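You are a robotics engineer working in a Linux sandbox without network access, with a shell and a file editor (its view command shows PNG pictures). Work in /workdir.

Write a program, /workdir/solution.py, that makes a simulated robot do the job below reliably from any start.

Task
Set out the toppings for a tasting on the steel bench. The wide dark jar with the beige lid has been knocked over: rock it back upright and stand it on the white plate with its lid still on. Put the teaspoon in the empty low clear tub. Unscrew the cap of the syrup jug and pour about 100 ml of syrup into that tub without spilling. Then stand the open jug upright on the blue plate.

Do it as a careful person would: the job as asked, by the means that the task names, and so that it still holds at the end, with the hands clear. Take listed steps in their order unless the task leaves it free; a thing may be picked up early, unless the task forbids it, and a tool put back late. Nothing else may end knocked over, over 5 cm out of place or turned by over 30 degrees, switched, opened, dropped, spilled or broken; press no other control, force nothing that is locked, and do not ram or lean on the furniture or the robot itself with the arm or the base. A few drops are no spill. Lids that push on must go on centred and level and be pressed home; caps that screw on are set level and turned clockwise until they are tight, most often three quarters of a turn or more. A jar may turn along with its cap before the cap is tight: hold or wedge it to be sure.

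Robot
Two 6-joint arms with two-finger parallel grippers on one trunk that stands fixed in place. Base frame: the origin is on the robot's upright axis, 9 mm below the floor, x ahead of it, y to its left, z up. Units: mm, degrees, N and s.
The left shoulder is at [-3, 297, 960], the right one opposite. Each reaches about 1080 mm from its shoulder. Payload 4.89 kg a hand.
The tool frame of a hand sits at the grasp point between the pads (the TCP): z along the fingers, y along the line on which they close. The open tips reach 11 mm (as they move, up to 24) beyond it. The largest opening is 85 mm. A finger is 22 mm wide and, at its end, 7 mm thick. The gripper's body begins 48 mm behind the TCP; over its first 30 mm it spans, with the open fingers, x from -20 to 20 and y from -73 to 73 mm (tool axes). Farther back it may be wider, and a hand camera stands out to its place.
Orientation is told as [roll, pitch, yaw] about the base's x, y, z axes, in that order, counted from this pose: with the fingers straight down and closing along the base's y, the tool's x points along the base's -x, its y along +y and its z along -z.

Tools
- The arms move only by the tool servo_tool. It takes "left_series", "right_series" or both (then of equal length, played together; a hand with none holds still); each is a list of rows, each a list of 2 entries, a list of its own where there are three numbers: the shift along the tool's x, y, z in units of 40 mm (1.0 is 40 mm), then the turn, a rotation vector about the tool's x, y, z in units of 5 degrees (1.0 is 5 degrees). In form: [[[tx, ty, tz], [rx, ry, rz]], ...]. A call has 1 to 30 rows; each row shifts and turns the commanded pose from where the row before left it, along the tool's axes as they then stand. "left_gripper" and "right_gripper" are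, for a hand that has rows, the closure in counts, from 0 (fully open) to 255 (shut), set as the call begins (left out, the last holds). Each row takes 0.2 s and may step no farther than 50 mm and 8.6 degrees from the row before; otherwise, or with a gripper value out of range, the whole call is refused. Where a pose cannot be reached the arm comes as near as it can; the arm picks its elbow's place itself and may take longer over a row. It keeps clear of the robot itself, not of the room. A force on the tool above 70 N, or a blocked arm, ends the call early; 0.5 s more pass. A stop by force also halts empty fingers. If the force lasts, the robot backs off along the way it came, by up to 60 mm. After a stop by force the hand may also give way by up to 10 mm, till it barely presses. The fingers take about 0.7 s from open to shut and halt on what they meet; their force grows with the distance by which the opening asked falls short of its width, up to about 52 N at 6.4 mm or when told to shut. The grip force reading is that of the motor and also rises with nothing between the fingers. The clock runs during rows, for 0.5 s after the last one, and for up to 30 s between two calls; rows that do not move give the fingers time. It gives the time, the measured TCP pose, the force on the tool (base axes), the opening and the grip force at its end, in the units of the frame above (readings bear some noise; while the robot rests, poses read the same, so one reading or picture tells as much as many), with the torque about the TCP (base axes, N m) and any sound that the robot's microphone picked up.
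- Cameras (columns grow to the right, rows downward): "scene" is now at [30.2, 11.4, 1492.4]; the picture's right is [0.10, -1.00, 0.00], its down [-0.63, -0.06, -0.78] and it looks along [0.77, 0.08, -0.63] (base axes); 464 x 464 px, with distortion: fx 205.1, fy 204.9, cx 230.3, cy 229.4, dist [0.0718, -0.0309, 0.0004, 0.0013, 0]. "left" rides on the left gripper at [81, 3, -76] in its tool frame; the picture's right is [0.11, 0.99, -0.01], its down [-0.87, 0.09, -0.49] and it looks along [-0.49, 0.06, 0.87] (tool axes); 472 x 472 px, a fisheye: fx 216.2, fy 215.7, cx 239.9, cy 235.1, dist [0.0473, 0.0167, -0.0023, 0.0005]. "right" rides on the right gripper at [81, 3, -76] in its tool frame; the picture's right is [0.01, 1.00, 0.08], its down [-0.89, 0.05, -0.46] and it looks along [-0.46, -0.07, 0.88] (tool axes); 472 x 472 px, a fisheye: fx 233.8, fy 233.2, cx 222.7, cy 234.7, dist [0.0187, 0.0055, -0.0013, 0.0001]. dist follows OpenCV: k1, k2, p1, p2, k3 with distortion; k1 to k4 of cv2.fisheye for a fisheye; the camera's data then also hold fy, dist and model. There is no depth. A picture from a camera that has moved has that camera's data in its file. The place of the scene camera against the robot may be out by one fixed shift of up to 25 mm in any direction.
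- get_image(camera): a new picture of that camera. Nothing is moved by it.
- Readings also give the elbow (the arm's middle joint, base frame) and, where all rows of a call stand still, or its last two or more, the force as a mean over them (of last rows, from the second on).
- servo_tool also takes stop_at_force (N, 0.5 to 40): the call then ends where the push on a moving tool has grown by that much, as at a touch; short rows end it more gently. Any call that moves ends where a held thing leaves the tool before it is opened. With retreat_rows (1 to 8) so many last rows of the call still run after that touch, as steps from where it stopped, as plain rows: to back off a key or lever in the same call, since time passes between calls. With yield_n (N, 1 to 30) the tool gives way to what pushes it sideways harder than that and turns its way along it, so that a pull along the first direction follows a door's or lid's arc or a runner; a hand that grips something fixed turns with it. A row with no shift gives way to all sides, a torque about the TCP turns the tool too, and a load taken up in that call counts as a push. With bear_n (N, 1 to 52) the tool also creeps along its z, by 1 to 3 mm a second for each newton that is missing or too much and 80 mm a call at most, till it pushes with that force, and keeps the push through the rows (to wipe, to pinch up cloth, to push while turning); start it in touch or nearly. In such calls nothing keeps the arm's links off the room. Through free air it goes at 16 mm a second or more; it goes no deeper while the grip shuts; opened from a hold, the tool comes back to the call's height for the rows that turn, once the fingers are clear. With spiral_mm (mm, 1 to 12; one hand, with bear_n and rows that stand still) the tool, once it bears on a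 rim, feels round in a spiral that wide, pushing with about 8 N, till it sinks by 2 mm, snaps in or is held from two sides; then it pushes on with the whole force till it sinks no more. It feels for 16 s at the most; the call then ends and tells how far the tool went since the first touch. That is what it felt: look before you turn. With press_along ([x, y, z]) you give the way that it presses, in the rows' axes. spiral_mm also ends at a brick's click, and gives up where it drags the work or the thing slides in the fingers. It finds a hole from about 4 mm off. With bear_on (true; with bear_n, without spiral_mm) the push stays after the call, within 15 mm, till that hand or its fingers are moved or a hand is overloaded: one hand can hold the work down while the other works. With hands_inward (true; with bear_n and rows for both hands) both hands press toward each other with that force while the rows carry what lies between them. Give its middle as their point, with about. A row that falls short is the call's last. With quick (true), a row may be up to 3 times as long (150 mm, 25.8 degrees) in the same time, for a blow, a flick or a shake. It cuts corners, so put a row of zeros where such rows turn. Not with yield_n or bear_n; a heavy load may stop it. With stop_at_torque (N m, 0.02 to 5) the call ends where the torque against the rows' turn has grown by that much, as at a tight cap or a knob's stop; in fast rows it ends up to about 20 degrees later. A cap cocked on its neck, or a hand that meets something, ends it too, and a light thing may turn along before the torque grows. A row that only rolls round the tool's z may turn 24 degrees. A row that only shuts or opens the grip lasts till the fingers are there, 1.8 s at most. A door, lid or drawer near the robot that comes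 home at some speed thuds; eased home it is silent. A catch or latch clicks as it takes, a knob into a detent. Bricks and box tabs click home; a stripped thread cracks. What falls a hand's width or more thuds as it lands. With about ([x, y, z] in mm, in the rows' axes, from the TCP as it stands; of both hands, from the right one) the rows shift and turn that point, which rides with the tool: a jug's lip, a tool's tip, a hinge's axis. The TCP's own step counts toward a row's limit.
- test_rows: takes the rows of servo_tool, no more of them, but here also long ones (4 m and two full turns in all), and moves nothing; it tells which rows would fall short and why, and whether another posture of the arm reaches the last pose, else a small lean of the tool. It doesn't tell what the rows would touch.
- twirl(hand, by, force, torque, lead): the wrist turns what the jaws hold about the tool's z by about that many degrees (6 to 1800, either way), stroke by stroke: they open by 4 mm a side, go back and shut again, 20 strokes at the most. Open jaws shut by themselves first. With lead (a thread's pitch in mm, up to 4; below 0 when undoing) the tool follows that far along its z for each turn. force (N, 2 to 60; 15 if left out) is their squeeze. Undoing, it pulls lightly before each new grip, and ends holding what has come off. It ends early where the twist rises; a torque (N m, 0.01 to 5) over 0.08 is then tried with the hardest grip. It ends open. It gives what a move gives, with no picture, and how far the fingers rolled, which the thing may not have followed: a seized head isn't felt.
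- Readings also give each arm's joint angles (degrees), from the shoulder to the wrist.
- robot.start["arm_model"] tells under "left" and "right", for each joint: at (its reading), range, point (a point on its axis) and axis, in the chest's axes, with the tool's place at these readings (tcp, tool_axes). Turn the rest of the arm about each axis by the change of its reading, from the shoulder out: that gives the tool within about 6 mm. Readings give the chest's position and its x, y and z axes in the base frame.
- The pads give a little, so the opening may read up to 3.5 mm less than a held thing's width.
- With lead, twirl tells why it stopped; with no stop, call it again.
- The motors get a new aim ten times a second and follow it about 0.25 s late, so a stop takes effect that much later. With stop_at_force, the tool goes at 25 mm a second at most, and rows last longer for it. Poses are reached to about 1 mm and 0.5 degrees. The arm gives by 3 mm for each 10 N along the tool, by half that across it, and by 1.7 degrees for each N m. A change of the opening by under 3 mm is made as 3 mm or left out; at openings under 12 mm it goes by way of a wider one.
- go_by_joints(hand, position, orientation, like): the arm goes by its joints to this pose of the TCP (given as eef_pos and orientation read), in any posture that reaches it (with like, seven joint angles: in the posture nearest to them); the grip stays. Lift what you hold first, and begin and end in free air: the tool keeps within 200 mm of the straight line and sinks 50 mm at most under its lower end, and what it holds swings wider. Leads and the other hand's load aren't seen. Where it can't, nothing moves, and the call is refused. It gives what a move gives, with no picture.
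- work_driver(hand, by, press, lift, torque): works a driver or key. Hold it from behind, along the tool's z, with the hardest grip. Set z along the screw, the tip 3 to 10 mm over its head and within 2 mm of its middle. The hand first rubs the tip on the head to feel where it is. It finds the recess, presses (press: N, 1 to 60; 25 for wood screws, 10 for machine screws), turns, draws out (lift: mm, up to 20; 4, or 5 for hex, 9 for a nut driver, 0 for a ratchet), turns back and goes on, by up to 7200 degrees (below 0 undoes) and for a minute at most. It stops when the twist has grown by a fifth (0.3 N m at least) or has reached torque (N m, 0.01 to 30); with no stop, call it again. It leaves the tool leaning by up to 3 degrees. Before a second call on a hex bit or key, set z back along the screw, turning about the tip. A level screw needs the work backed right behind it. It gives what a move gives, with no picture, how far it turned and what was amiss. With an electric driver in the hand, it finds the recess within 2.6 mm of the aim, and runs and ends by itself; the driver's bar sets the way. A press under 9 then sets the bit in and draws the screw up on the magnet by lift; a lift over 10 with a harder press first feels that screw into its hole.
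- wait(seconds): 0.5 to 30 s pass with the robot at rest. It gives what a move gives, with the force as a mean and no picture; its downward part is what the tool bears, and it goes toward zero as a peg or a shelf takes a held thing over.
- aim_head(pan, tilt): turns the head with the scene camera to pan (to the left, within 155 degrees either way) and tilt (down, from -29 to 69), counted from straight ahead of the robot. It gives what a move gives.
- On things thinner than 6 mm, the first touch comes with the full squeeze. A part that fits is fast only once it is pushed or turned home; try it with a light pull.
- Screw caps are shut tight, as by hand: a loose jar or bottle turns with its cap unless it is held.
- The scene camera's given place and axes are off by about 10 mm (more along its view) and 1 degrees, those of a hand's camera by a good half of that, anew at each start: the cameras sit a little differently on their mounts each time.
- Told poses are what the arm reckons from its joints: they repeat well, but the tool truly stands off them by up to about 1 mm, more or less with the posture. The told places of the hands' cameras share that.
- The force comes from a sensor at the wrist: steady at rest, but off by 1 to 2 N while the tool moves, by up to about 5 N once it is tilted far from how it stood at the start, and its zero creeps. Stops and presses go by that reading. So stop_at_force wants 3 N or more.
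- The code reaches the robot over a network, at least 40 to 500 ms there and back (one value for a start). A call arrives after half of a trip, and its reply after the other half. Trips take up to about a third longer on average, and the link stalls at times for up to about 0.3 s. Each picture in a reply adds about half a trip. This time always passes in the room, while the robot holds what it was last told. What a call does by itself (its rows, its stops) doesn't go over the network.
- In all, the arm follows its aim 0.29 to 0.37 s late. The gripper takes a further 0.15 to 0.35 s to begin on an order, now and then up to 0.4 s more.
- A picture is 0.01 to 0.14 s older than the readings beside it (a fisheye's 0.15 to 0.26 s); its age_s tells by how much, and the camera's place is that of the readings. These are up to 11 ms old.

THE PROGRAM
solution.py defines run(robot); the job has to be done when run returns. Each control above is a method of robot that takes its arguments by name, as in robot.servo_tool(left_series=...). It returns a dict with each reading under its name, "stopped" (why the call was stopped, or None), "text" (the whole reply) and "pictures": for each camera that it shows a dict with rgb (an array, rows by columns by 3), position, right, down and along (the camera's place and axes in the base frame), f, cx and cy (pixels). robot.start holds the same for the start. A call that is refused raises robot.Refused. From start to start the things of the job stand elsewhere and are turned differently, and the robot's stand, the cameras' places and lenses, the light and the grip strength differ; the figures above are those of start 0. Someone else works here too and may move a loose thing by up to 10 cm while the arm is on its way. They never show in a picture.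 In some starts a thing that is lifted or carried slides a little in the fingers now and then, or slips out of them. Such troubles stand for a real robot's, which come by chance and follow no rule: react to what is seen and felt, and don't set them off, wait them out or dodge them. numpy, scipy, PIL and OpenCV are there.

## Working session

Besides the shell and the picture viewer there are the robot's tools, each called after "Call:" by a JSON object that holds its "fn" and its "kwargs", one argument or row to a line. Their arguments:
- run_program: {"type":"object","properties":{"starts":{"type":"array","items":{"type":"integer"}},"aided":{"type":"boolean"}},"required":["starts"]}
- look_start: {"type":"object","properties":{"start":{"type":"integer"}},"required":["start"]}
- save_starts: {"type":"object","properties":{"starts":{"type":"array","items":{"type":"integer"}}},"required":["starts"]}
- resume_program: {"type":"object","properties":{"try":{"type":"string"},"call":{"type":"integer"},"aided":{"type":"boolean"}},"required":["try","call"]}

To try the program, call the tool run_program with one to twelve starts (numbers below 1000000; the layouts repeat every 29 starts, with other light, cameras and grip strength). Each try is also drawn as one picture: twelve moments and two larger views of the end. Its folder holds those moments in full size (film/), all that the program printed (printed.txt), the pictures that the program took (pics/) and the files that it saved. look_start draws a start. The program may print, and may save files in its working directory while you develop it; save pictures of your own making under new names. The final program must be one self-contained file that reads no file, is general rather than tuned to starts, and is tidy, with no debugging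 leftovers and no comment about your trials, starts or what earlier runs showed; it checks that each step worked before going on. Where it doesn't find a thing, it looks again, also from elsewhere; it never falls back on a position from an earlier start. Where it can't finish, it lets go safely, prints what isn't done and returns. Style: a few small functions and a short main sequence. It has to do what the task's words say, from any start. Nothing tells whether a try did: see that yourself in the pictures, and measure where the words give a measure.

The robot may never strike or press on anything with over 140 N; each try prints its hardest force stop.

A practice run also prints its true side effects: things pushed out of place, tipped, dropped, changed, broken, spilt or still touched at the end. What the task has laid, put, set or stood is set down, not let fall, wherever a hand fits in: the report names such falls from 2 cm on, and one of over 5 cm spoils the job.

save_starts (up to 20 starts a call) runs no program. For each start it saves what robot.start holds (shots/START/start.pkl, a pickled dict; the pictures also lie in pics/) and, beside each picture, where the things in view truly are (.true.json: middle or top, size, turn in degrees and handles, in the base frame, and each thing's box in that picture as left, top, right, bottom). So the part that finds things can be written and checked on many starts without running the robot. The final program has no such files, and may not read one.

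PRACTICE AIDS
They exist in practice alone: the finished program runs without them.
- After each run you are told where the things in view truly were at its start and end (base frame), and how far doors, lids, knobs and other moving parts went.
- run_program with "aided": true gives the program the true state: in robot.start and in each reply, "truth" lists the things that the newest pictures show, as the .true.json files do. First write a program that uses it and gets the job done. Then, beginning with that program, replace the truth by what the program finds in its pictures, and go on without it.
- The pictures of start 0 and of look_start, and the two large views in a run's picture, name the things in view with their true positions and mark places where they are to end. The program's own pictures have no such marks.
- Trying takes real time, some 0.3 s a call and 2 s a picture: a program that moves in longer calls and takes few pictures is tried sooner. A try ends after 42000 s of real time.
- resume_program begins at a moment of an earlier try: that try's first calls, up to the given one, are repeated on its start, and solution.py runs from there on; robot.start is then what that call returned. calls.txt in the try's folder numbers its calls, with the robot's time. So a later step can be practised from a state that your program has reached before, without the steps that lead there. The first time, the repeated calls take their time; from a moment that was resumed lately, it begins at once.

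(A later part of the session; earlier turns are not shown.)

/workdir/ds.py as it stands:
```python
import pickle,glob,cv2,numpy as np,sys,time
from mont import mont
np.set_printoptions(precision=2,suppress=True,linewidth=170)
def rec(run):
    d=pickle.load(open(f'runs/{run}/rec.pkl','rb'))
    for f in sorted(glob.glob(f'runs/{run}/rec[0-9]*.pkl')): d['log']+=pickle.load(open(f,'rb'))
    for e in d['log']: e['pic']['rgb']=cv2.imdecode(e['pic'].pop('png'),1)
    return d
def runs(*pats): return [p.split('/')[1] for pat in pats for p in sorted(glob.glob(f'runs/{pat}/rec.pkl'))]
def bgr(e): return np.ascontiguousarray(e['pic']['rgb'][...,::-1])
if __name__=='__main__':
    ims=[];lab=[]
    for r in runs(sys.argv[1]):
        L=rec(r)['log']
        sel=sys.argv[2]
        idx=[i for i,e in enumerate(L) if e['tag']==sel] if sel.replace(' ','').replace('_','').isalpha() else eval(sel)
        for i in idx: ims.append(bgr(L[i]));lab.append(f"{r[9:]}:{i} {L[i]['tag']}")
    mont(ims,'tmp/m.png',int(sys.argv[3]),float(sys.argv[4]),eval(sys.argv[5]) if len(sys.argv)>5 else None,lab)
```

Call:
{"fn": "run_program", "kwargs": {
  "starts": [207,232,241,246,247,248,254,255,256,243,257,239],
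  "aided": true
}}

```text
start 207: the program ran to its end; ended at 580 s after 300 calls; force stops 0; side effects: none; picture: runs/060_start207/film.png
truly, at the start (base frame, mm): hazelnut spread jar middle [807.0, 234.0, 897.0], turned 96.0 degrees; side plate middle [751.0, 424.0, 860.0], turned -83.0 degrees; maple syrup jug middle [666.0, -14.0, 953.0], turned -102.0 degrees; portion tub middle [731.0, -226.0, 881.0], turned -45.0 degrees; side plate middle [924.0, 11.0, 860.0], turned 92.0 degrees; teaspoon middle [957.0, -317.0, 858.0], turned 98.0 degrees; jug cap middle [667.0, -10.0, 1049.0], turned -36.0 degrees
truly, at the end (base frame, mm): hazelnut spread jar middle [751.0, 425.0, 934.0], turned 101.0 degrees; side plate middle [751.0, 424.0, 860.0], turned -83.0 degrees; maple syrup jug middle [923.0, 15.0, 959.0], turned 139.0 degrees; portion tub middle [728.0, -230.0, 881.0], turned -44.0 degrees; side plate middle [924.0, 11.0, 860.0], turned 92.0 degrees; teaspoon middle [731.0, -250.0, 896.0], turned 104.0 degrees
truly, parts that move: sample drawer slides from 0 (shut) to 360 (open) mm: 0 at the start, 0 to 0 on the way, 0 at the end; shop scale tare button slides from 0 (shut) to 2 (open) mm: -0 at the start, -0 to -0 on the way, -0 at the end; sealer time dial turns from 0 (shut) to 180 (open) degrees: 0 at the start, 0 to 0 on the way, 0 at the end; sealer arm turns from 0 (shut) to 20 (open) degrees: -0 at the start, -0 to -0 on the way, -0 at the end; ticket drawer slides from 0 (shut) to 360 (open) mm: 0 at the start, 0 to 0 on the way, 0 at the end
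[299 t574 p60] The tasting is set out, with about 101 ml of syrup. <77m>

start 232: the simulator could not run this start; take another

start 241: the program ran to its end; ended at 540 s after 280 calls; force stops 0; side effects: none; picture: runs/060_start241/film.png
truly, at the start (base frame, mm): hazelnut spread jar middle [875.0, 93.0, 887.0], turned 80.0 degrees; side plate middle [796.0, 406.0, 851.0], turned -158.0 degrees; maple syrup jug middle [663.0, -80.0, 944.0], turned -59.0 degrees; portion tub middle [655.0, -258.0, 871.0], turned 39.0 degrees; side plate middle [965.0, -184.0, 851.0], turned -120.0 degrees; teaspoon middle [752.0, -466.0, 848.0], turned 164.0 degrees; jug cap middle [661.0, -77.0, 1040.0], turned 26.0 degrees
truly, at the end (base frame, mm): hazelnut spread jar middle [796.0, 401.0, 925.0], turned 91.0 degrees; side plate middle [796.0, 406.0, 851.0], turned -158.0 degrees; maple syrup jug middle [963.0, -183.0, 950.0], turned 158.0 degrees; portion tub middle [656.0, -258.0, 871.0], turned 39.0 degrees; side plate middle [965.0, -184.0, 851.0], turned -120.0 degrees; teaspoon middle [677.0, -264.0, 887.0], turned 164.0 degrees
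truly, parts that move: sample drawer slides from 0 (shut) to 360 (open) mm: 0 at the start, 0 to 0 on the way, 0 at the end; shop scale tare button slides from 0 (shut) to 2 (open) mm: -0 at the start, -0 to -0 on the way, -0 at the end; sealer time dial turns from 0 (shut) to 180 (open) degrees: 0 at the start, 0 to 0 on the way, 0 at the end; sealer arm turns from 0 (shut) to 20 (open) degrees: -0 at the start, -0 to -0 on the way, -0 at the end; ticket drawer slides from 0 (shut) to 360 (open) mm: 0 at the start, 0 to 0 on the way, 0 at the end
[279 t533 p57] The tasting is set out, with about 95 ml of syrup. <75m>

start 246: the program ran to its end; ended at 553 s after 271 calls; force stops 0; side effects: none; picture: runs/060_start246/film.png
truly, at the start (base frame, mm): hazelnut spread jar middle [908.0, 266.0, 898.0], turned 93.0 degrees; side plate middle [787.0, 477.0, 863.0], turned -162.0 degrees; maple syrup jug middle [770.0, -159.0, 955.0], turned -115.0 degrees; portion tub middle [752.0, -326.0, 883.0], turned -107.0 degrees; side plate middle [999.0, 29.0, 863.0], turned -93.0 degrees; teaspoon middle [1011.0, -446.0, 860.0], turned -142.0 degrees; jug cap middle [772.0, -156.0, 1051.0], turned -71.0 degrees
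truly, at the end (base frame, mm): hazelnut spread jar middle [787.0, 479.0, 937.0], turned 103.0 degrees; side plate middle [787.0, 477.0, 863.0], turned -162.0 degrees; maple syrup jug middle [994.0, 33.0, 962.0], turned 147.0 degrees; portion tub middle [751.0, -325.0, 883.0], turned -106.0 degrees; side plate middle [999.0, 29.0, 863.0], turned -93.0 degrees; teaspoon middle [773.0, -324.0, 899.0], turned 162.0 degrees; mini oven door middle [129.0, -785.0, 1016.0], turned to -0.0 degrees (shut 0.0, open 88.0)
truly, parts that move: mini oven door turns from 0 (shut) to 88 (open) degrees: -0 at the start, -0 to -0 on the way, -0 at the end; sample drawer slides from 0 (shut) to 360 (open) mm: 0 at the start, 0 to 0 on the way, 0 at the end; shop scale tare button slides from 0 (shut) to 2 (open) mm: -0 at the start, -0 to -0 on the way, -0 at the end; sealer time dial turns from 0 (shut) to 180 (open) degrees: 0 at the start, 0 to 0 on the way, 0 at the end; sealer arm turns from 0 (shut) to 20 (open) degrees: -0 at the start, -0 to -0 on the way, -0 at the end; ticket drawer slides from 0 (shut) to 360 (open) mm: 0 at the start, 0 to 0 on the way, 0 at the end
[269 t544 p53] The tasting is set out, with about 97 ml of syrup. <94m>

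start 247: the program ran to its end; ended at 644 s after 300 calls; force stops 0; side effects: none; picture: runs/060_start247/film.png
truly, at the start (base frame, mm): hazelnut spread jar middle [828.0, 209.0, 902.0], turned 87.0 degrees; side plate middle [852.0, 377.0, 866.0], turned 140.0 degrees; maple syrup jug middle [738.0, -68.0, 959.0], turned -87.0 degrees; portion tub middle [727.0, -280.0, 887.0], turned -41.0 degrees; side plate middle [1018.0, -38.0, 866.0], turned -48.0 degrees; teaspoon middle [899.0, -322.0, 864.0], turned 145.0 degrees; jug cap middle [738.0, -64.0, 1055.0], turned -52.0 degrees; jar lid middle [758.0, 213.0, 902.0], turned 87.0 degrees
truly, at the end (base frame, mm): hazelnut spread jar middle [851.0, 377.0, 940.0], turned 107.0 degrees; side plate middle [852.0, 377.0, 866.0], turned 140.0 degrees; maple syrup jug middle [971.0, -2.0, 965.0], turned 146.0 degrees; portion tub middle [727.0, -280.0, 887.0], turned -41.0 degrees; side plate middle [974.0, -2.0, 866.0], turned -48.0 degrees; teaspoon middle [743.0, -292.0, 902.0], turned 145.0 degrees
truly, parts that move: sample drawer slides from 0 (shut) to 360 (open) mm: 0 at the start, 0 to 0 on the way, 0 at the end; shop scale tare button slides from 0 (shut) to 2 (open) mm: -0 at the start, -0 to -0 on the way, -0 at the end; sealer time dial turns from 0 (shut) to 180 (open) degrees: 0 at the start, 0 to 0 on the way, 0 at the end; sealer arm turns from 0 (shut) to 20 (open) degrees: -0 at the start, -0 to -0 on the way, -0 at the end; ticket drawer slides from 0 (shut) to 360 (open) mm: 0 at the start, 0 to 0 on the way, 0 at the end
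[298 t634 p59] The tasting is set out, with about 95 ml of syrup. <82m>

start 248: the program ran to its end; ended at 504 s after 283 calls; force stops 0; side effects: none; picture: runs/060_start248/film.png
truly, at the start (base frame, mm): hazelnut spread jar middle [696.0, -591.0, 901.0], turned -140.0 degrees; side plate middle [798.0, -441.0, 865.0], turned -131.0 degrees; maple syrup jug middle [406.0, -661.0, 958.0], turned -102.0 degrees; portion tub middle [253.0, -738.0, 885.0], turned 65.0 degrees; side plate middle [593.0, -877.0, 865.0], turned 144.0 degrees; teaspoon middle [246.0, -1034.0, 862.0], turned -83.0 degrees; jug cap middle [406.0, -657.0, 1053.0], turned -102.0 degrees; jar lid middle [651.0, -538.0, 901.0], turned -140.0 degrees
truly, at the end (base frame, mm): hazelnut spread jar middle [798.0, -446.0, 939.0], turned -82.0 degrees; side plate middle [798.0, -441.0, 865.0], turned -131.0 degrees; maple syrup jug middle [591.0, -883.0, 964.0], turned -141.0 degrees; portion tub middle [253.0, -738.0, 885.0], turned 66.0 degrees; side plate middle [593.0, -878.0, 865.0], turned 144.0 degrees; teaspoon middle [251.0, -718.0, 901.0], turned -83.0 degrees
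truly, parts that move: sample drawer slides from 0 (shut) to 360 (open) mm: 0 at the start, 0 to 0 on the way, 0 at the end; shop scale tare button slides from 0 (shut) to 2 (open) mm: -0 at the start, -0 to -0 on the way, -0 at the end; sealer time dial turns from 0 (shut) to 180 (open) degrees: 0 at the start, 0 to 0 on the way, 0 at the end; ticket drawer slides from 0 (shut) to 360 (open) mm: 0 at the start, 0 to 0 on the way, 0 at the end; label printer lid turns from 0 (shut) to 100 (open) degrees: -0 at the start, -0 to -0 on the way, -0 at the end; sealer arm turns from 0 (shut) to 20 (open) degrees: -0 at the start, -0 to -0 on the way, -0 at the end
[282 t500 p58] The tasting is set out, with about 98 ml of syrup. <78m>

start 254: the program ran to its end; ended at 703 s after 343 calls; force stops 0; side effects: none; picture: runs/060_start254/film.png
truly, at the start (base frame, mm): hazelnut spread jar middle [876.0, 273.0, 900.0], turned 95.0 degrees; side plate middle [747.0, 387.0, 864.0], turned -177.0 degrees; maple syrup jug middle [892.0, -170.0, 957.0], turned -173.0 degrees; portion tub middle [851.0, -403.0, 885.0], turned 169.0 degrees; side plate middle [987.0, 75.0, 864.0], turned 14.0 degrees; teaspoon middle [914.0, -273.0, 861.0], turned 170.0 degrees
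truly, at the end (base frame, mm): hazelnut spread jar middle [748.0, 385.0, 938.0], turned 87.0 degrees; side plate middle [747.0, 387.0, 864.0], turned -177.0 degrees; maple syrup jug middle [989.0, 75.0, 963.0], turned 127.0 degrees; portion tub middle [842.0, -407.0, 885.0], turned 168.0 degrees; side plate middle [987.0, 75.0, 864.0], turned 14.0 degrees; teaspoon middle [859.0, -396.0, 898.0], turned -144.0 degrees; mini oven door middle [23.0, -720.0, 1018.0], turned to -0.0 degrees (shut 0.0, open 88.0)
truly, parts that move: mini oven door turns from 0 (shut) to 88 (open) degrees: -0 at the start, -0 to -0 on the way, -0 at the end; sealer time dial turns from 0 (shut) to 180 (open) degrees: 0 at the start, 0 to 0 on the way, 0 at the end; sealer arm turns from 0 (shut) to 20 (open) degrees: -0 at the start, -0 to -0 on the way, -0 at the end; sample drawer slides from 0 (shut) to 360 (open) mm: 0 at the start, 0 to 0 on the way, 0 at the end; shop scale tare button slides from 0 (shut) to 2 (open) mm: -0 at the start, -0 to -0 on the way, -0 at the end; ticket drawer slides from 0 (shut) to 360 (open) mm: 0 at the start, 0 to 0 on the way, 0 at the end
[341 t695 p65] The tasting is set out, with about 97 ml of syrup. <96m>

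start 255: the program ran to its end; ended at 613 s after 275 calls; force stops 0; side effects: none; picture: runs/060_start255/film.png
truly, at the start (base frame, mm): hazelnut spread jar middle [854.0, 129.0, 902.0], turned 85.0 degrees; side plate middle [736.0, 483.0, 866.0], turned 15.0 degrees; maple syrup jug middle [754.0, -46.0, 959.0], turned 95.0 degrees; portion tub middle [687.0, -248.0, 887.0], turned 117.0 degrees; side plate middle [1034.0, -129.0, 866.0], turned 36.0 degrees; teaspoon middle [913.0, -544.0, 863.0], turned -106.0 degrees; jug cap middle [755.0, -50.0, 1055.0], turned 120.0 degrees
truly, at the end (base frame, mm): hazelnut spread jar middle [735.0, 481.0, 940.0], turned 95.0 degrees; side plate middle [736.0, 483.0, 866.0], turned 15.0 degrees; maple syrup jug middle [1031.0, -131.0, 965.0], turned -125.0 degrees; portion tub middle [687.0, -248.0, 887.0], turned 118.0 degrees; side plate middle [1034.0, -129.0, 866.0], turned 36.0 degrees; teaspoon middle [693.0, -229.0, 902.0], turned -105.0 degrees
truly, parts that move: sample drawer slides from 0 (shut) to 360 (open) mm: 0 at the start, 0 to 0 on the way, 0 at the end; ticket drawer slides from 0 (shut) to 360 (open) mm: 0 at the start, 0 to 0 on the way, 0 at the end; sealer arm turns from 0 (shut) to 20 (open) degrees: -0 at the start, -0 to -0 on the way, -0 at the end; sealer time dial turns from 0 (shut) to 180 (open) degrees: 0 at the start, 0 to 0 on the way, 0 at the end; shop scale tare button slides from 0 (shut) to 2 (open) mm: -0 at the start, -0 to -0 on the way, -0 at the end
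[273 t603 p55] The tasting is set out, with about 97 ml of syrup. <86m>

start 256: the program ran to its end; ended at 655 s after 366 calls; force stops 0; side effects: portion tub was pushed out of place; picture: runs/060_start256/film.png
truly, at the start (base frame, mm): hazelnut spread jar middle [714.0, -515.0, 902.0], turned 71.0 degrees; side plate middle [802.0, -400.0, 866.0], turned 71.0 degrees; maple syrup jug middle [571.0, -524.0, 958.0], turned -123.0 degrees; portion tub middle [381.0, -664.0, 886.0], turned 147.0 degrees; side plate middle [541.0, -838.0, 866.0], turned 155.0 degrees; teaspoon middle [182.0, -868.0, 863.0], turned -13.0 degrees; jug cap middle [573.0, -521.0, 1054.0], turned -67.0 degrees; jar lid middle [648.0, -492.0, 902.0], turned 71.0 degrees
truly, at the end (base frame, mm): hazelnut spread jar middle [805.0, -393.0, 939.0], turned 26.0 degrees; side plate middle [802.0, -397.0, 866.0], turned 70.0 degrees; maple syrup jug middle [538.0, -841.0, 964.0], turned -119.0 degrees; portion tub middle [442.0, -638.0, 886.0], turned 135.0 degrees; side plate middle [541.0, -837.0, 866.0], turned 155.0 degrees; teaspoon middle [435.0, -617.0, 902.0], turned -91.0 degrees; jug cap middle [275.0, -757.0, 866.0], turned -30.0 degrees
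truly, parts that move: sample drawer slides from 0 (shut) to 360 (open) mm: 0 at the start, 0 to 0 on the way, 0 at the end; sealer time dial turns from 0 (shut) to 180 (open) degrees: 0 at the start, 0 to 0 on the way, 0 at the end; sealer arm turns from 0 (shut) to 20 (open) degrees: -0 at the start, -0 to -0 on the way, -0 at the end; shop scale tare button slides from 0 (shut) to 2 (open) mm: -0 at the start, -0 to -0 on the way, -0 at the end; ticket drawer slides from 0 (shut) to 360 (open) mm: 0 at the start, 0 to 0 on the way, 0 at the end
[365 t652 p76] The tasting is set out, with about 101 ml of syrup. <84m>

start 243: the program ran to its end; ended at 730 s after 308 calls; force stops 0; side effects: none; picture: runs/060_start243/film.png
truly, at the start (base frame, mm): hazelnut spread jar middle [869.0, 141.0, 901.0], turned 90.0 degrees; side plate middle [862.0, 450.0, 866.0], turned 152.0 degrees; maple syrup jug middle [729.0, 128.0, 958.0], turned -168.0 degrees; portion tub middle [778.0, -273.0, 886.0], turned -21.0 degrees; side plate middle [1040.0, -220.0, 866.0], turned -77.0 degrees; teaspoon middle [922.0, -473.0, 863.0], turned -155.0 degrees; jug cap middle [733.0, 129.0, 1054.0], turned -122.0 degrees
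truly, at the end (base frame, mm): hazelnut spread jar middle [860.0, 448.0, 939.0], turned 98.0 degrees; side plate middle [862.0, 450.0, 866.0], turned 152.0 degrees; maple syrup jug middle [1037.0, -217.0, 964.0], turned 133.0 degrees; portion tub middle [778.0, -273.0, 886.0], turned -21.0 degrees; side plate middle [1040.0, -220.0, 866.0], turned -77.0 degrees; teaspoon middle [798.0, -272.0, 901.0], turned -170.0 degrees
truly, parts that move: sample drawer slides from 0 (shut) to 360 (open) mm: 0 at the start, 0 to 0 on the way, 0 at the end; ticket drawer slides from 0 (shut) to 360 (open) mm: 0 at the start, 0 to 0 on the way, 0 at the end; shop scale tare button slides from 0 (shut) to 2 (open) mm: -0 at the start, -0 to -0 on the way, -0 at the end; sealer time dial turns from 0 (shut) to 180 (open) degrees: 0 at the start, 0 to 0 on the way, 0 at the end; sealer arm turns from 0 (shut) to 20 (open) degrees: -0 at the start, -0 to -0 on the way, -0 at the end; print key slides from 0 (shut) to 2 (open) mm: -0 at the start, -0 to -0 on the way, -0 at the end; sweets key slides from 0 (shut) to 2 (open) mm: -0 at the start, -0 to -0 on the way, -0 at the end; pastry key slides from 0 (shut) to 2 (open) mm: -0 at the start, -0 to -0 on the way, -0 at the end
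[307 t722 p60] The tasting is set out, with about 100 ml of syrup. <94m>

start 257: the program ran to its end; ended at 620 s after 281 calls; force stops 0; side effects: none; picture: runs/060_start257/film.png
truly, at the start (base frame, mm): hazelnut spread jar middle [994.0, 188.0, 935.0], turned -14.0 degrees; side plate middle [877.0, 386.0, 867.0], turned 14.0 degrees; maple syrup jug middle [875.0, 190.0, 960.0], turned 10.0 degrees; portion tub middle [726.0, -221.0, 888.0], turned -139.0 degrees; side plate middle [948.0, -70.0, 867.0], turned 107.0 degrees; teaspoon middle [865.0, -405.0, 864.0], turned -158.0 degrees
truly, at the end (base frame, mm): hazelnut spread jar middle [874.0, 386.0, 941.0], turned -14.0 degrees; side plate middle [876.0, 386.0, 867.0], turned 14.0 degrees; maple syrup jug middle [946.0, -63.0, 966.0], turned 88.0 degrees; portion tub middle [726.0, -221.0, 888.0], turned -139.0 degrees; side plate middle [948.0, -70.0, 867.0], turned 107.0 degrees; teaspoon middle [746.0, -225.0, 903.0], turned 172.0 degrees
truly, parts that move: shop scale tare button slides from 0 (shut) to 2 (open) mm: -0 at the start, -0 to -0 on the way, -0 at the end; sample drawer slides from 0 (shut) to 360 (open) mm: 0 at the start, 0 to 0 on the way, 0 at the end; sealer time dial turns from 0 (shut) to 180 (open) degrees: 0 at the start, 0 to 0 on the way, 0 at the end; sealer arm turns from 0 (shut) to 20 (open) degrees: -0 at the start, -0 to -0 on the way, -0 at the end; ticket drawer slides from 0 (shut) to 360 (open) mm: 0 at the start, 0 to 0 on the way, 0 at the end
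[280 t612 p55] The tasting is set out, with about 100 ml of syrup. <83m>

start 239: the program ran to its end; ended at 471 s after 257 calls; force stops 0; side effects: none; picture: runs/060_start239/film.png
truly, at the start (base frame, mm): hazelnut spread jar middle [815.0, 147.0, 906.0], turned 63.0 degrees; side plate middle [707.0, 196.0, 876.0], turned 144.0 degrees; maple syrup jug middle [727.0, -114.0, 957.0], turned 123.0 degrees; portion tub middle [838.0, -330.0, 885.0], turned 93.0 degrees; side plate middle [931.0, -152.0, 864.0], turned 96.0 degrees; teaspoon middle [812.0, -532.0, 862.0], turned -80.0 degrees; jug cap middle [729.0, -118.0, 1052.0], turned 123.0 degrees
truly, at the end (base frame, mm): hazelnut spread jar middle [842.0, 133.0, 901.0], turned -122.0 degrees; side plate middle [705.0, 190.0, 876.0], turned 158.0 degrees; maple syrup jug middle [727.0, -114.0, 957.0], turned 123.0 degrees; portion tub middle [838.0, -330.0, 885.0], turned 93.0 degrees; side plate middle [931.0, -152.0, 864.0], turned 96.0 degrees; teaspoon middle [812.0, -532.0, 862.0], turned -80.0 degrees
truly, parts that move: sample drawer slides from 0 (shut) to 360 (open) mm: 0 at the start, 0 to 0 on the way, 0 at the end; shop scale tare button slides from 0 (shut) to 2 (open) mm: -0 at the start, -0 to -0 on the way, -0 at the end; print key slides from 0 (shut) to 2 (open) mm: -0 at the start, -0 to -0 on the way, -0 at the end; sweets key slides from 0 (shut) to 2 (open) mm: -0 at the start, -0 to -0 on the way, -0 at the end; label printer lid turns from 0 (shut) to 100 (open) degrees: -0 at the start, -0 to -0 on the way, -0 at the end; pastry key slides from 0 (shut) to 2 (open) mm: -0 at the start, -0 to -0 on the way, -0 at the end; rolls key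 slides from 0 (shut) to 2 (open) mm: -0 at the start, -0 to -0 on the way, -0 at the end; sealer time dial turns from 0 (shut) to 180 (open) degrees: 0 at the start, 0 to 0 on the way, 0 at the end
[256 t466 p74] Stopping, as the white plate is nowhere to be seen. Not done: standing the jar on the white plate; putting the spoon in the tub; unscrewing the cap; pouring the syrup; standing the jug on the blue plate. <13m>
```

```bash
cd /workdir; cut -c1-150 runs/060_start256/log.txt | head -75; echo; cut -c1-150 runs/060_start239/log.txt | head -50
```

```text
[0 t0 p-1] ===== take_stock <0m>
[19 t32 p5] see jug 1.56 [ 574.2 -519.5  855. ] 231 err [ 1.   1.1 -1. ] -6 tilt 0 <1m>
[22 t37 p6] see lying jar 1.32 [ 650.2 -488.8  855. ] 341 err [ 2.4  3.4 18. ] 0 tilt 90 <1m>
[25 t41 p7] see white plate 1.95 [ 803.3 -397.7  855. ] 0 err [ 1.3  2.3 -1. ]  tilt 0 <1m>
[28 t46 p8] see blue plate 2.58 [ 542.2 -834.1  855. ] 0 err [ 1.2  3.9 -1. ]  tilt 0 <1m>
[31 t52 p9] see spoon 1.55 [ 227.  -875.8  855. ] 347 err [-0.8  2.7 -1. ] 0 tilt 0 <2m>
[34 t57 p10] see tub 1.65 [ 382.4 -662.4  855. ] 0 err [ 1.4  1.6 -1. ]  tilt 0 <2m>
[37 t68 p10] STOP stopped in row 23 (right hand): the force on the tool changed by as much as was asked; the commanded pose now  <2m>
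[39 t70 p10] level 855.0 855.6 [856.0] <2m>
[39 t70 p10] ===== stand_jar <2m>
[42 t77 p11] see white plate 1.95 [ 803.  -398.1  855.6] 0 err [ 1.   1.9 -0.4]  tilt 0 <2m>
[45 t80 p12] see lying jar 1.31 [ 650.2 -488.8  855.6] 342 err [ 2.4  3.4 18.6] 1 tilt 90 <2m>
[48 t83 p13] see jug 1.55 [ 574.2 -519.1  855.6] 234 err [ 1.   1.5 -0.4] -3 tilt 0 <3m>
[48 t83 p13] approach jug right pitch 90 <3m>
[51 t89 p14] DEV hover jug 0.7 [ 0.  -1.9  0. ] <3m>
[55 t96 p14] grip 40.8 56.8 <3m>
[62 t108 p14] Looking again, as the jug was in the way. <4m>
[65 t113 p15] see white plate 1.95 [ 805.3 -397.2  855.6] 0 err [ 3.3  2.8 -0.4]  tilt 0 <4m>
[68 t117 p16] see lying jar 1.30 [ 650.6 -488.8  855.6] 340 err [ 2.8  3.4 18.6] -1 tilt 90 <4m>
[68 t117 p16] approach lying jar right pitch 42 <4m>
[71 t123 p17] DEV hover lying jar 0.83 [-1.5 -2.1  0. ] <4m>
[75 t129 p17] grip 80.1 56.4 <4m>
[83 t148 p18] see white plate 1.96 [ 805.3 -394.4  855.6] 0 err [ 3.3  2.6 -0.4]  tilt 0 <5m>
[86 t151 p19] see jar 1.42 [ 692.4 -504.7  855.6] 0 err [ 2.4  0.3 -0.4]  tilt 0 <5m>
[86 t151 p19] approach jar right pitch 90 <5m>
[89 t157 p20] DEV hover jar 0.8 [-1.8  0.3  0. ] <6m>
[93 t163 p20] grip 79.6 57.6 <6m>
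[97 t169 p21] DEV target white plate 0.25 [-4.9 -1.2  0. ] <6m>
[105 t183 p22] see white plate 1.42 [ 806.6 -394.6  855.6] 0 err [ 4.6  2.4 -0.4]  tilt 0 <7m>
[108 t186 p23] see jar 1.43 [ 806.2 -392.7  861.6] 0 err [ 1.2  0.3 -0.4]  tilt 0 <7m>
[108 t186 p23] ===== put_spoon <7m>
[111 t191 p24] see tub 1.64 [ 383.4 -662.4  855.6] 0 err [ 2.4  1.6 -0.4]  tilt 0 <7m>
[114 t196 p25] DEV leaning 0.01 [ 386.4 -665.4  312. ] <7m>
[117 t200 p26] see spoon 1.41 [ 229.8 -878.4  855.6] 346 err [ 2.1  0.2 -0.4] 0 tilt 0 <7m>
[117 t200 p26] approach spoon right pitch 90 <7m>
[120 t206 p27] DEV hover spoon 0.84 [-3.  0.  0.] <8m>
[124 t213 p27] grip 7.1 56.9 <8m>
[125 t216 p27] STOP stopped in row 11 (right hand): the held thing left the tool; the commanded pose is now the measured one <8m>
[128 t221 p27] Looking again, as the right arm stopped in row 11 (right hand): the held thing left the tool; the commanded pose is now the measured on
[131 t225 p28] see tub 1.65 [ 380.9 -660.9  855.6] 0 err [-0.1  3.1 -0.4]  tilt 0 <8m>
[134 t230 p29] DEV leaning -0.04 [ 383.9 -660.9  316. ] <8m>
[140 t236 p31] see spoon 1.39 [ 206.1 -870.7  855.6] 347 err [1.5 1.7 3.6] 1 tilt 13 <9m>
[140 t236 p31] approach spoon right pitch 90 <9m>
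[143 t242 p32] DEV hover spoon 0.78 [-3.7 -0.8  0. ] <9m>
[147 t248 p32] grip 7.1 56.1 <9m>
[151 t256 p33] DEV target tub 0.14 [ 70.9 -54.6   0. ] <9m>
[153 t261 p33] STOP stopped in row 6 (right hand): the force on the tool changed by as much as was asked; the commanded pose now l <10m>
[162 t278 p35] see tub 1.66 [ 445.1 -635.2  855.6] 0 err [ 3.1  1.8 -0.4]  tilt 0 <10m>
[165 t283 p36] DEV leaning 0.07 [ 448.1 -638.2  316. ] <10m>
[168 t287 p37] see spoon 1.21 [ 369.8 -676.9  855.6] 287 err [-1.   1.   1.6] 0 tilt 5 <11m>
[168 t287 p37] approach spoon right pitch 68 <11m>
[171 t293 p38] DEV hover spoon 0.61 [ 1.  -0.4  0. ] <11m>
[178 t305 p38] Looking again, as the fingers missed. <11m>
[181 t310 p39] see tub 1.66 [ 443.4 -635.4  855.6] 0 err [ 1.4  1.6 -0.4]  tilt 0 <11m>
[184 t313 p40] DEV leaning 0.01 [ 446.4 -638.4  308. ] <11m>
[187 t317 p41] see spoon 1.24 [ 370.3 -674.7  855.6] 282 err [-1.3  3.1  4.6] -1 tilt 18 <12m>
[187 t317 p41] approach spoon right pitch 68 <12m>
[190 t322 p42] DEV hover spoon 0.66 [ 1.1 -2.6  0. ] <12m>
[194 t328 p42] grip 2.7 52.2 <12m>
[199 t340 p43] DEV target tub 0.47 [-1.4  1.   0. ] <13m>
[208 t362 p44] see tub 1.62 [ 442.1 -636.4  855.6] 0 err [ 0.1  1.6 -0.4]  tilt 0 <13m>
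[211 t365 p45] DEV leaning 0.68 [ 439.1 -636.4  272. ] <14m>
[211 t365 p45] ===== open_syrup <14m>
[214 t369 p46] see tub 1.63 [ 442.1 -636.6  855.6] 0 err [ 0.1  1.4 -0.4]  tilt 0 <14m>
[217 t372 p47] see jug 1.65 [ 544.8 -634.7  855.6] 235 err [ 0.6  2.  -0.4] -1 tilt 0 <14m>
[217 t372 p47] approach jug right pitch 90 <14m>
[220 t378 p48] DEV hover jug 0.76 [ 0.5 -2.4  0. ] <14m>
[224 t385 p48] grip 40.8 56.9 <14m>
[234 t407 p49] see tub 1.63 [ 441.4 -636.6  855.6] 0 err [-0.6  1.4 -0.4]  tilt 0 <15m>
[237 t411 p50] see jug 1.39 [ 160.3 -801.9  855.6] 241 err [ 0.5  1.5 -0.4] -2 tilt 0 <15m>
[237 t411 p50] approach jug right pitch 90 <15m>
[240 t416 p51] DEV hover jug 0.71 [ 0.2 -0.9  0. ] <15m>
[244 t422 p51] grip 40.8 57.3 <16m>
[245 t425 p51] DEV loosen 10 -0.03 [ 0.5  1.7 22.7] 57.3 <16m>
[251 t436 p51] grip 40.8 56.7 <16m>

[0 t0 p-1] ===== take_stock <0m>
[20 t39 p5] see jug 1.60 [ 728.6 -117.7  852. ] 124 err [-0.6 -0.3 -2. ] 1 tilt 0 <1m>
[23 t45 p6] see lying jar 1.40 [746.9 137.5 852. ] 8 err [ -5.7 -41.3   3. ] 35 tilt 86 <1m>
[30 t60 p8] WEAK white plate 0.83 [723.9 199.4 852. ] 0 err [16.9  3.4 14. ]  tilt 14 <2m>
[33 t66 p9] WEAK white plate 0.40 [1027.8  656.8  852. ] 0 err [320.8 460.8  14. ]  tilt 14 <2m>
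[36 t70 p10] WEAK white plate 0.23 [1133.8  655.1  852. ] 0 err [426.8 459.1  14. ]  tilt 14 <2m>
[39 t77 p11] WEAK white plate 0.42 [ 849.9 -103.3  852. ] 0 err [-81.1  48.7  -2. ]  tilt 0 <2m>
[45 t83 p13] WEAK white plate 0.89 [726.1 202.1 852. ] 0 err [19.1  6.1 14. ]  tilt 14 <2m>
[65 t120 p19] WEAK white plate 0.87 [727.2 201.4 852. ] 0 err [20.2  5.4 14. ]  tilt 14 <3m>
[68 t125 p20] WEAK white plate 0.37 [1073.8  641.4  852. ] 0 err [366.8 445.4  14. ]  tilt 14 <4m>
[74 t135 p22] WEAK white plate 0.89 [724.3 199.8 852. ] 0 err [17.3  3.8 14. ]  tilt 14 <4m>
[97 t174 p29] WEAK white plate 0.83 [725.3 201.5 852. ] 0 err [18.3  5.5 14. ]  tilt 14 <5m>
[100 t180 p30] WEAK white plate 0.29 [1028.3  652.8  852. ] 0 err [321.3 456.8  14. ]  tilt 14 <5m>
[104 t190 p31] WEAK white plate 0.37 [ 908.8 -340.9  852. ] 0 err [ -22.2 -188.9   -2. ]  tilt 0 <5m>
[107 t194 p32] see blue plate 2.51 [ 932.  -153.4  852. ] 0 err [ 1.  -1.4 -2. ]  tilt 0 <5m>
[110 t201 p33] see spoon 1.05 [ 821.9 -579.   852. ] 281 err [ 1.7 -0.7 -2. ] 1 tilt 0 <6m>
[113 t207 p34] see tub 1.65 [ 839.8 -331.1  852. ] 0 err [ 1.8 -1.1 -2. ]  tilt 0 <6m>
[116 t219 p34] STOP stopped in row 23 (right hand): the force on the tool changed by as much as was asked; the commanded pose now  <6m>
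[118 t222 p34] level 852.0 854.4 [854.0] <6m>
[118 t222 p34] ===== stand_jar <6m>
[122 t231 p35] WEAK white plate 0.89 [723.2 199.1 854.4] 0 err [16.2  3.1 16.4]  tilt 14 <6m>
[125 t235 p36] WEAK white plate 0.69 [725.6 196.1 854.4] 0 err [18.6  0.1 16.4]  tilt 14 <7m>
[128 t241 p37] WEAK white plate 0.75 [733.5 186.7 854.4] 0 err [26.5 -9.3 16.4]  tilt 14 <7m>
[131 t246 p38] see lying jar 1.37 [751.5 140.  854.4] 9 err [ -1.2 -38.8   5.4] 36 tilt 86 <7m>
[131 t246 p38] approach lying jar left pitch 50 <7m>
[134 t251 p39] DEV hover lying jar 0.44 [2.8 7.1 0. ] <7m>
[141 t263 p39] Looking again, as the fingers missed. <7m>
[144 t269 p40] WEAK white plate 0.77 [731.5 183.4 854.4] 0 err [26.5 -6.6 16.4]  tilt 14 <8m>
[147 t273 p41] WEAK white plate 0.72 [720.8 188.8 854.4] 0 err [15.8 -1.2 16.4]  tilt 14 <8m>
[150 t278 p42] WEAK white plate 0.57 [725.7 193.9 854.4] 0 err [20.7  3.9 16.4]  tilt 14 <8m>
[173 t316 p49] WEAK white plate 0.77 [720.5 189.  854.4] 0 err [15.5 -1.  16.4]  tilt 14 <9m>
[176 t321 p50] WEAK white plate 0.29 [1025.6  624.5  854.4] 0 err [320.6 434.5  16.4]  tilt 14 <9m>
[179 t325 p51] WEAK white plate 0.38 [1074.1  658.9  854.4] 0 err [369.1 468.9  16.4]  tilt 14 <9m>
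[182 t332 p52] WEAK white plate 0.45 [ 848.1 -100.9  854.4] 0 err [-82.9  51.1   0.4]  tilt 0 <9m>
[185 t336 p53] WEAK white plate 0.46 [961.    0.9 860.4] 0 err [ 30.  152.9   6.4]  tilt 0 <9m>
[189 t347 p54] WEAK white plate 0.66 [ 723.7 -653.8  854.4] 0 err [-207.3 -501.8    0.4]  tilt 0 <10m>
[192 t350 p55] WEAK white plate 0.43 [ 905.4 -349.   854.4] 0 err [ -25.6 -197.     0.4]  tilt 0 <10m>
[196 t359 p56] WEAK white plate 0.74 [720.4 190.1 854.4] 0 err [15.4  0.1 16.4]  tilt 14 <10m>
[202 t366 p58] WEAK white plate 0.78 [721.3 188.9 854.4] 0 err [16.3 -1.1 16.4]  tilt 14 <10m>
[222 t401 p64] WEAK white plate 0.77 [721.6 189.2 854.4] 0 err [16.6 -0.8 16.4]  tilt 14 <11m>
[226 t410 p65] WEAK white plate 0.47 [ 715.1 -673.2  854.4] 0 err [-215.9 -521.2    0.4]  tilt 0 <11m>
[230 t420 p66] WEAK white plate 0.40 [1074.4  638.7  854.4] 0 err [369.4 448.7  16.4]  tilt 14 <12m>
[250 t457 p72] WEAK white plate 0.74 [720.3 189.1 854.4] 0 err [15.3 -0.9 16.4]  tilt 14 <12m>
[253 t463 p73] WEAK white plate 0.29 [1027.3  654.7  854.4] 0 err [322.3 464.7  16.4]  tilt 14 <13m>
[256 t466 p74] WEAK white plate 0.21 [1087.5  556.   854.4] 0 err [382.5 366.   16.4]  tilt 14 <13m>
[256 t466 p74] Stopping, as the white plate is nowhere to be seen. Not done: standing the jar on the white plate; putting the spoon in the tub; unscre
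```

```bash
cd /workdir && cat pics.py | head -30; python3 pics.py 3 1 60_239:6,8,38 60_239:39,35 60_256:33
```

```text
"""python3 pics.py cols scale run:i,j run:k ... [crop=(..)]"""
from ds import *
ims=[];lab=[];crop=None
for a in sys.argv[3:]:
    if a.startswith('crop='): crop=eval(a[5:]);continue
    r,idx=a.split(':');n,s=r.split('_');L=rec(f'{int(n):03d}_start{s}')['log']
    for i in eval('['+idx+']'): ims.append(bgr(L[i]));lab.append(f"{s}:{i} {L[i]['tag']}")
mont(ims,'tmp/m.png',int(sys.argv[1]),float(sys.argv[2]),crop,lab)
```

View /workdir/tmp/m.png

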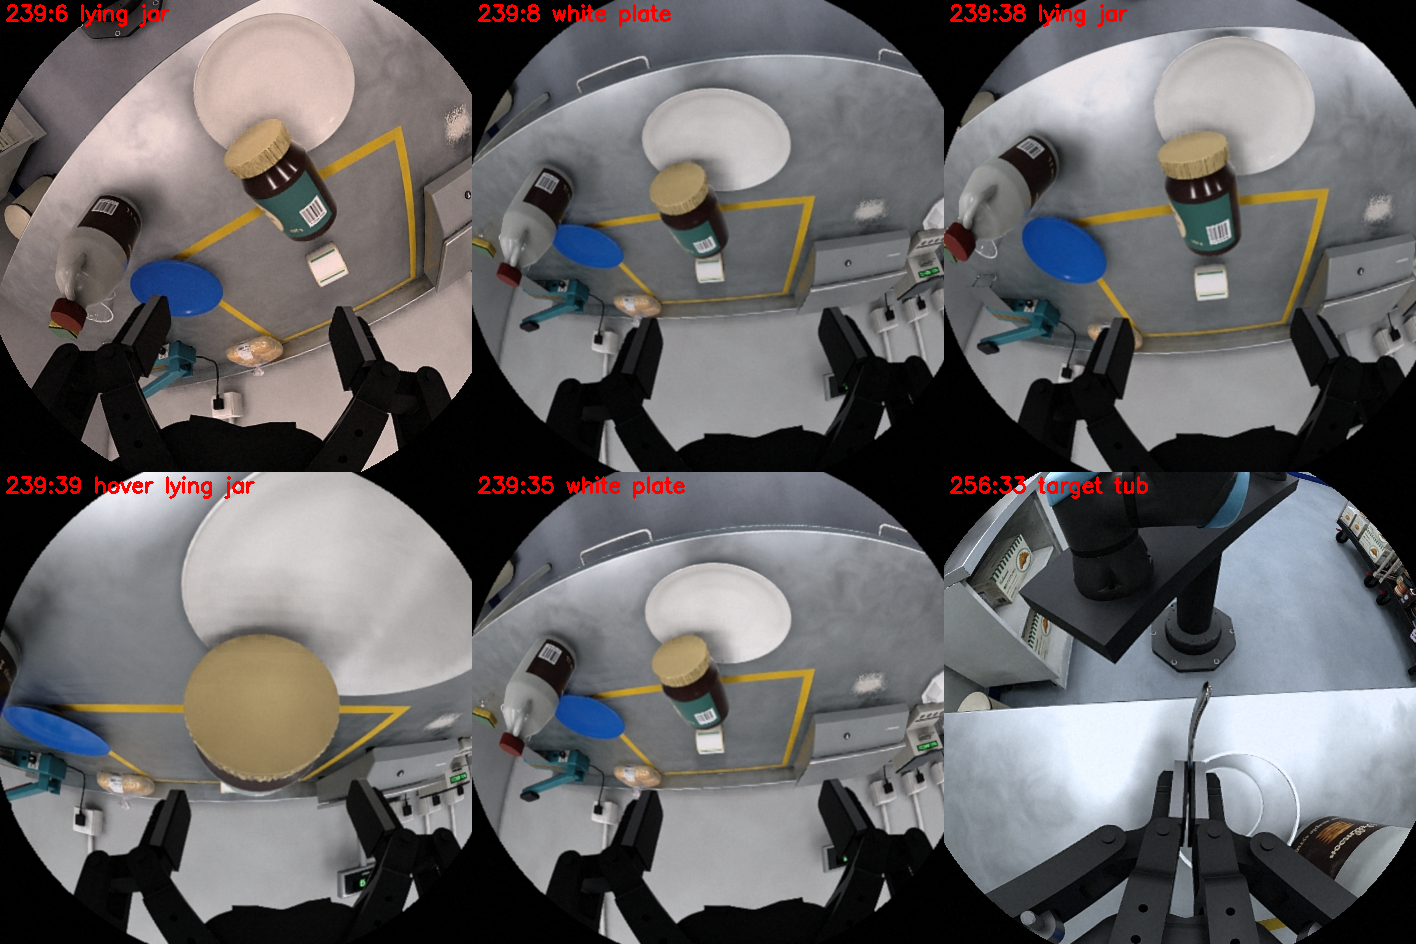

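```bash
cd /workdir && cat src/c_find.py
```

```text
# ---------------------------------------------------------------- what the things look like
# Each function scores many guesses at once: `at` is where the thing stands, `ahead` the way it points,
# and `blur` how far the guess may be off.

ROUND = heading(np.arange(0, 360, 10))
BOTH = np.array([1, -1])[:, None, None, None]
TUB_FLOOR_RADIUS, TUB_FLARE = 39.7, 1 / 6


def unit(vectors):
    return vectors / np.linalg.norm(vectors, axis=-1, keepdims=True)


def along(first, last, count):
    return np.linspace(first, last, count)[:, None]


def disc(view, layer, centre, radius, blur, full):
    return view.edge(layer, centre + radius * ROUND, blur * ROUND, full)


def drum(view, layer, at, radius, heights, blur, full):
    """Contrast round an upright cylinder whose outline runs at one height on the near side, at another behind."""
    near = (ROUND * (view.eye - at)).sum(-1, keepdims=True) > radius
    return disc(view, layer, at + np.where(near, *heights) * UP, radius, blur, full)


def flanks(view, layer, centres, axis, radius, blur, full):
    """Contrast along the two straight outlines of a round body."""
    ray = centres - view.eye
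    across = BOTH * unit(np.cross(axis, ray))
    return view.edge(layer, centres + radius * across, blur * across, full).mean(0)


def white_plate(view, at, ahead, blur):
    face = view.read(view.grey, at + 15 * UP + 80 * ROUND)
    uneven = np.median(np.nan_to_num(abs(face - np.roll(face, 3, -1)), nan=1), -1)
    lighter = disc(view, view.grey, at + 19 * UP, 100, blur, 0.2)
    warmer = disc(view, view.blue, at + 19 * UP, 100, blur, -0.05)
    return np.maximum(lighter, (lighter + 2 * warmer) / 3) - uneven


def blue_plate(view, at, ahead, blur):
    return disc(view, view.blue, at + 19 * UP, 100, blur, 1)


def tub(view, at, ahead, blur):
    rim, wide = at + 59 * UP + 50.25 * ROUND, cv2.dilate(view.lines, np.ones((3, 3)))
    lines = wide if blur > 3 else (wide + view.lines) / 2
    rise = view.read(lines, rim) - view.read(view.lines, rim + BOTH * (blur + 4) * ROUND).max(0)
    return np.nan_to_num(np.tanh(rise / 0.15)).mean(-1)


def cap(view, at, ahead, blur):
    return drum(view, view.red, at, 20.5, (0, 20), blur, 0.7)


def jug_cap(view, at, ahead, blur):
    return cap(view, at + 188 * UP, ahead, blur)


def jug_mouth(view, at, ahead, blur):
    shoulder = (view.read(view.grey, at + 160 * UP + 34 * ROUND) > 4.2).mean(-1)
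    return shoulder * drum(view, view.grey, at, 13.3, (205, 177), blur, -1.5)


def jug_handle(view, at, ahead, blur):
    bar, across = at + 180 * UP + along(24, 50, 12) * ahead, BOTH * np.cross(UP, ahead)
    middle, flank, beside = (view.read(view.grey, bar + offset * across) for offset in (0, 4, 7.5))
    ridge = np.tanh((middle - flank) / 0.1).min(0).clip(0) + 0.6 * np.tanh(abs(flank - beside) / 0.1).min(0)
    pale = (np.hypot(view.read(view.red, bar), view.read(view.yellow, bar)) < 0.25) & (middle[0] > 4.2)
    return np.nan_to_num(pale * ridge).mean(-1)


def capped_jug(view, at, ahead, blur):
    return jug_cap(view, at, ahead, blur) + 0.1 * jug_handle(view, at, ahead, blur)


def open_jug(view, at, ahead, blur):
    return jug_mouth(view, at, ahead, blur) + 0.1 * jug_handle(view, at, ahead, blur)


def standing_jar(view, at, ahead, blur):
    return drum(view, view.beige, at, 40.5, (134, 155), blur, 0.6)


def lying_jar(view, at, ahead, blur):
    centre = at + 46 * UP
    across = unit(np.cross(ahead, view.eye - centre))
    angles = along(0.2, np.pi - 0.2, 10)
    near = np.cos(angles) * across + np.sin(angles) * np.cross(across, ahead)

    def end(layer, middle, way, radius, full):
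        shows = (way * (view.eye - middle)).sum(-1, keepdims=True) > 0
        return view.edge(layer, middle + radius * np.where(shows, -near, near), blur * (way - shows * near), full)

    shoulder = np.nan_to_num(np.tanh(2 * (4.2 - view.read(view.grey, centre + 28 * ahead + 42 * near)))).mean(-1)
    return np.mean([end(view.beige, centre - 10.5 * ahead, -ahead, 40.5, 0.6),
                    end(view.beige, centre + 10.5 * ahead, ahead, 40.5, 0.6),
                    flanks(view, view.beige, centre + along(-6, 6, 3) * ahead, ahead, 40.5, blur, 0.6),
                    flanks(view, view.grey, centre + along(45, 140, 10) * ahead, ahead, 45, blur + 4, -0.6),
                    end(view.grey, centre + 143 * ahead, ahead, 44, -0.6), shoulder], 0)


def lying_lid(view, at, ahead, blur):
    centre, outward = at + 46 * UP, ROUND[:, :1] * UP + ROUND[:, 1:2] * np.cross(UP, ahead)
    near = (outward * (view.eye - centre)).sum(-1, keepdims=True) > 40.5
    return view.edge(view.beige, centre + np.where(near, 10.5, -10.5) * ahead + 40.5 * outward, blur * outward, 0.6)


def spoon(view, at, ahead, blur):
    across = np.cross(UP, ahead)
    lengthwise, crosswise = ROUND[:, :1] * ahead, ROUND[:, 1:2] * across
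    rim, stem = at + 10 * UP + 20 * lengthwise + 12 * crosswise, at - along(30, 112, 14) * ahead + along(13, 3, 14) * UP
    beside = stem + BOTH * (5 + 2 * blur) * across
    bowl = view.contrast(view.grain, rim, rim + (4 + 2 * blur) * (lengthwise + crosswise), 1.5)
    handle = np.nan_to_num(np.tanh((view.read(view.grain, stem) - view.read(view.grain, beside).max(0)) / 1.5)).mean(-1)
    alone = np.nan_to_num(view.read(view.bare, at - 45 * ahead + 87 * lengthwise + 32 * crosswise)).mean(-1)
    one_sided = view.contrast(view.grey, *beside, 0.3) ** 2
    return (bowl + handle + np.minimum(bowl, handle)) / 3 * alone * (1 - one_sided)


def leaning_spoon(view, at, ahead, blur):
    stem, across = at - along(5, 55, 12) * ahead + along(31, 72, 12) * UP, BOTH * np.cross(UP, ahead)
    bowl = at + 19 * ahead + 16 * UP
    return (0.6 * view.contrast(view.grain, stem + 2.5 * across, stem + 11 * across, 1).mean(0)
            + 0.4 * view.contrast(view.grain, bowl + 8 * ROUND, bowl + 26 * ROUND, 1))


def spoon_bowl(view, at, ahead, blur):
    return view.contrast(view.grain, at + 9 * UP + 12 * ROUND, at + 9 * UP + 36 * ROUND, 1.5)


def syrup_in(view, at):
    """The millilitres in the tub, from the depth at which a filling of its shape fits the amber outline."""
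    light = np.exp(view.grey - (view.red + 2 * view.yellow) / 3)
    near = ROUND @ (view.eye - at) - TUB_FLOOR_RADIUS > TUB_FLARE * (view.eye - at)[2]

    def score(guesses):
        heights = np.where(near, 0, guesses[:, 2:])[..., None]
        outline = at + guesses[:, None] * [1, 1, 0] + heights * UP + (TUB_FLOOR_RADIUS + TUB_FLARE * heights) * ROUND
        return view.edge(light, outline, ROUND, -300)

    covered = (view.read(view.blue, at + along(20, 34, 4)[:, None] * ROUND) < -0.35).mean()
    if covered < 0.5:
        return 15 * covered
    guesses = grid(range(-8, 9, 2), range(-8, 9, 2), range(0, 50, 3))
    depth = climb(score, guesses[score(guesses).argmax()], [1, 1, 2])[0][2] - 1
    return np.pi * depth * (TUB_FLOOR_RADIUS + TUB_FLARE * (1 + depth / 2)) ** 2 / 1000


def jar_lid(view, at, ahead, blur):
    return np.nan_to_num(view.read(view.beige, at + 46 * UP + 25 * ROUND)).mean(-1)


@dataclass
class Kind:
    looks: Callable     # its score
    cue: Callable       # a score that needs no direction; the same function for a round thing
    blur: float         # the step at which the cue still finds it
    sure: float         # the least score that counts as found
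    sight: tuple        # how to look at it: height to aim at, distance, pitch
    posts: list         # upright cylinders that enclose it: how far ahead, height, radius


JUG_POSTS = [(0, 150, 49), (0, 210, 22), (42, 190, 14)]
KINDS = {
    "white plate": Kind(white_plate, white_plate, 8, 0.5, (0, 360, 58), [(0, 20, 100)]),
    "blue plate": Kind(blue_plate, blue_plate, 12, 0.35, (0, 360, 58), [(0, 20, 100)]),
    "lying jar": Kind(lying_jar, jar_lid, 12, 0.4, (46, 290, 70), [(20, 92, 50), (65, 92, 50), (110, 92, 52)]),
    "lying lid": Kind(lying_lid, jar_lid, 8, 0.5, (46, 290, 70), []),
    "jar": Kind(standing_jar, standing_jar, 12, 0.5, (150, 230, 75), [(0, 156, 46)]),
    "spoon": Kind(spoon, spoon_bowl, 6, 0.56, (0, 250, 84), [(0, 14, 23), (-45, 14, 15), (-100, 10, 17)]),
    "tub": Kind(tub, tub, 6, 0.6, (30, 300, 58), [(0, 61, 51)]),
    "leaning spoon": Kind(leaning_spoon, tub, 6, 0.37, (30, 280, 85), [(-62, 92, 16)]),
    "jug": Kind(capped_jug, jug_cap, 8, 0.5, (205, 200, 90), JUG_POSTS),
    "open jug": Kind(open_jug, jug_mouth, 4, 0.65, (205, 200, 90), JUG_POSTS),
    "cap": Kind(cap, cap, 8, 0.4, (10, 300, 75), [(0, 20, 21)]),
}


def scorer(view, looks, level, blur):
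    """A score function for rows of (x, y, yaw)."""
    def score(guesses):
        return np.concatenate([looks(view, (part * [1, 1, 0] + level * UP)[:, None], heading(part[:, 2:]), blur)
                               for part in np.array_split(guesses, len(guesses) // 2000 + 1)])
    return score


def fit(view, kind, guess, level):
    """Refine a guess (x, y, yaw). Returns the score, the place and the yaw."""
    fine = max(1.2, np.linalg.norm(view.eye - [*guess[:2], level + kind.sight[0]]) / 140)
    for blur in (max(kind.blur / 2, fine), fine):
        steps = [blur, blur, blur * (kind.looks is not kind.cue)]
        guess, score = climb(scorer(view, kind.looks, level, blur), guess, steps, 2)
    return score, np.array([*guess[:2], level]), guess[2]


def search(view, kind, places, count):
    """The fits at the likeliest few of many places."""
    guesses, level = places * [1, 1, 0], places[0, 2]
    cues, fits = scorer(view, kind.cue, level, kind.blur)(guesses), []
    for _ in range(count):
        guess = guesses[cues.argmax()]
        cues[apart(guesses, guess) < 40] = -np.inf
        if kind.looks is not kind.cue:
            guess, _ = climb(scorer(view, kind.cue, level, kind.blur / 3), guess, [kind.blur / 2] * 2 + [0], 2)
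            span = np.arange(-2, 3) * kind.blur
            turned = guess + grid(span, span, np.arange(0, 360, 4))
            guess = turned[scorer(view, kind.looks, level, kind.blur / 2)(turned).argmax()]
        fits.append(fit(view, kind, guess, level))
    return fits
```

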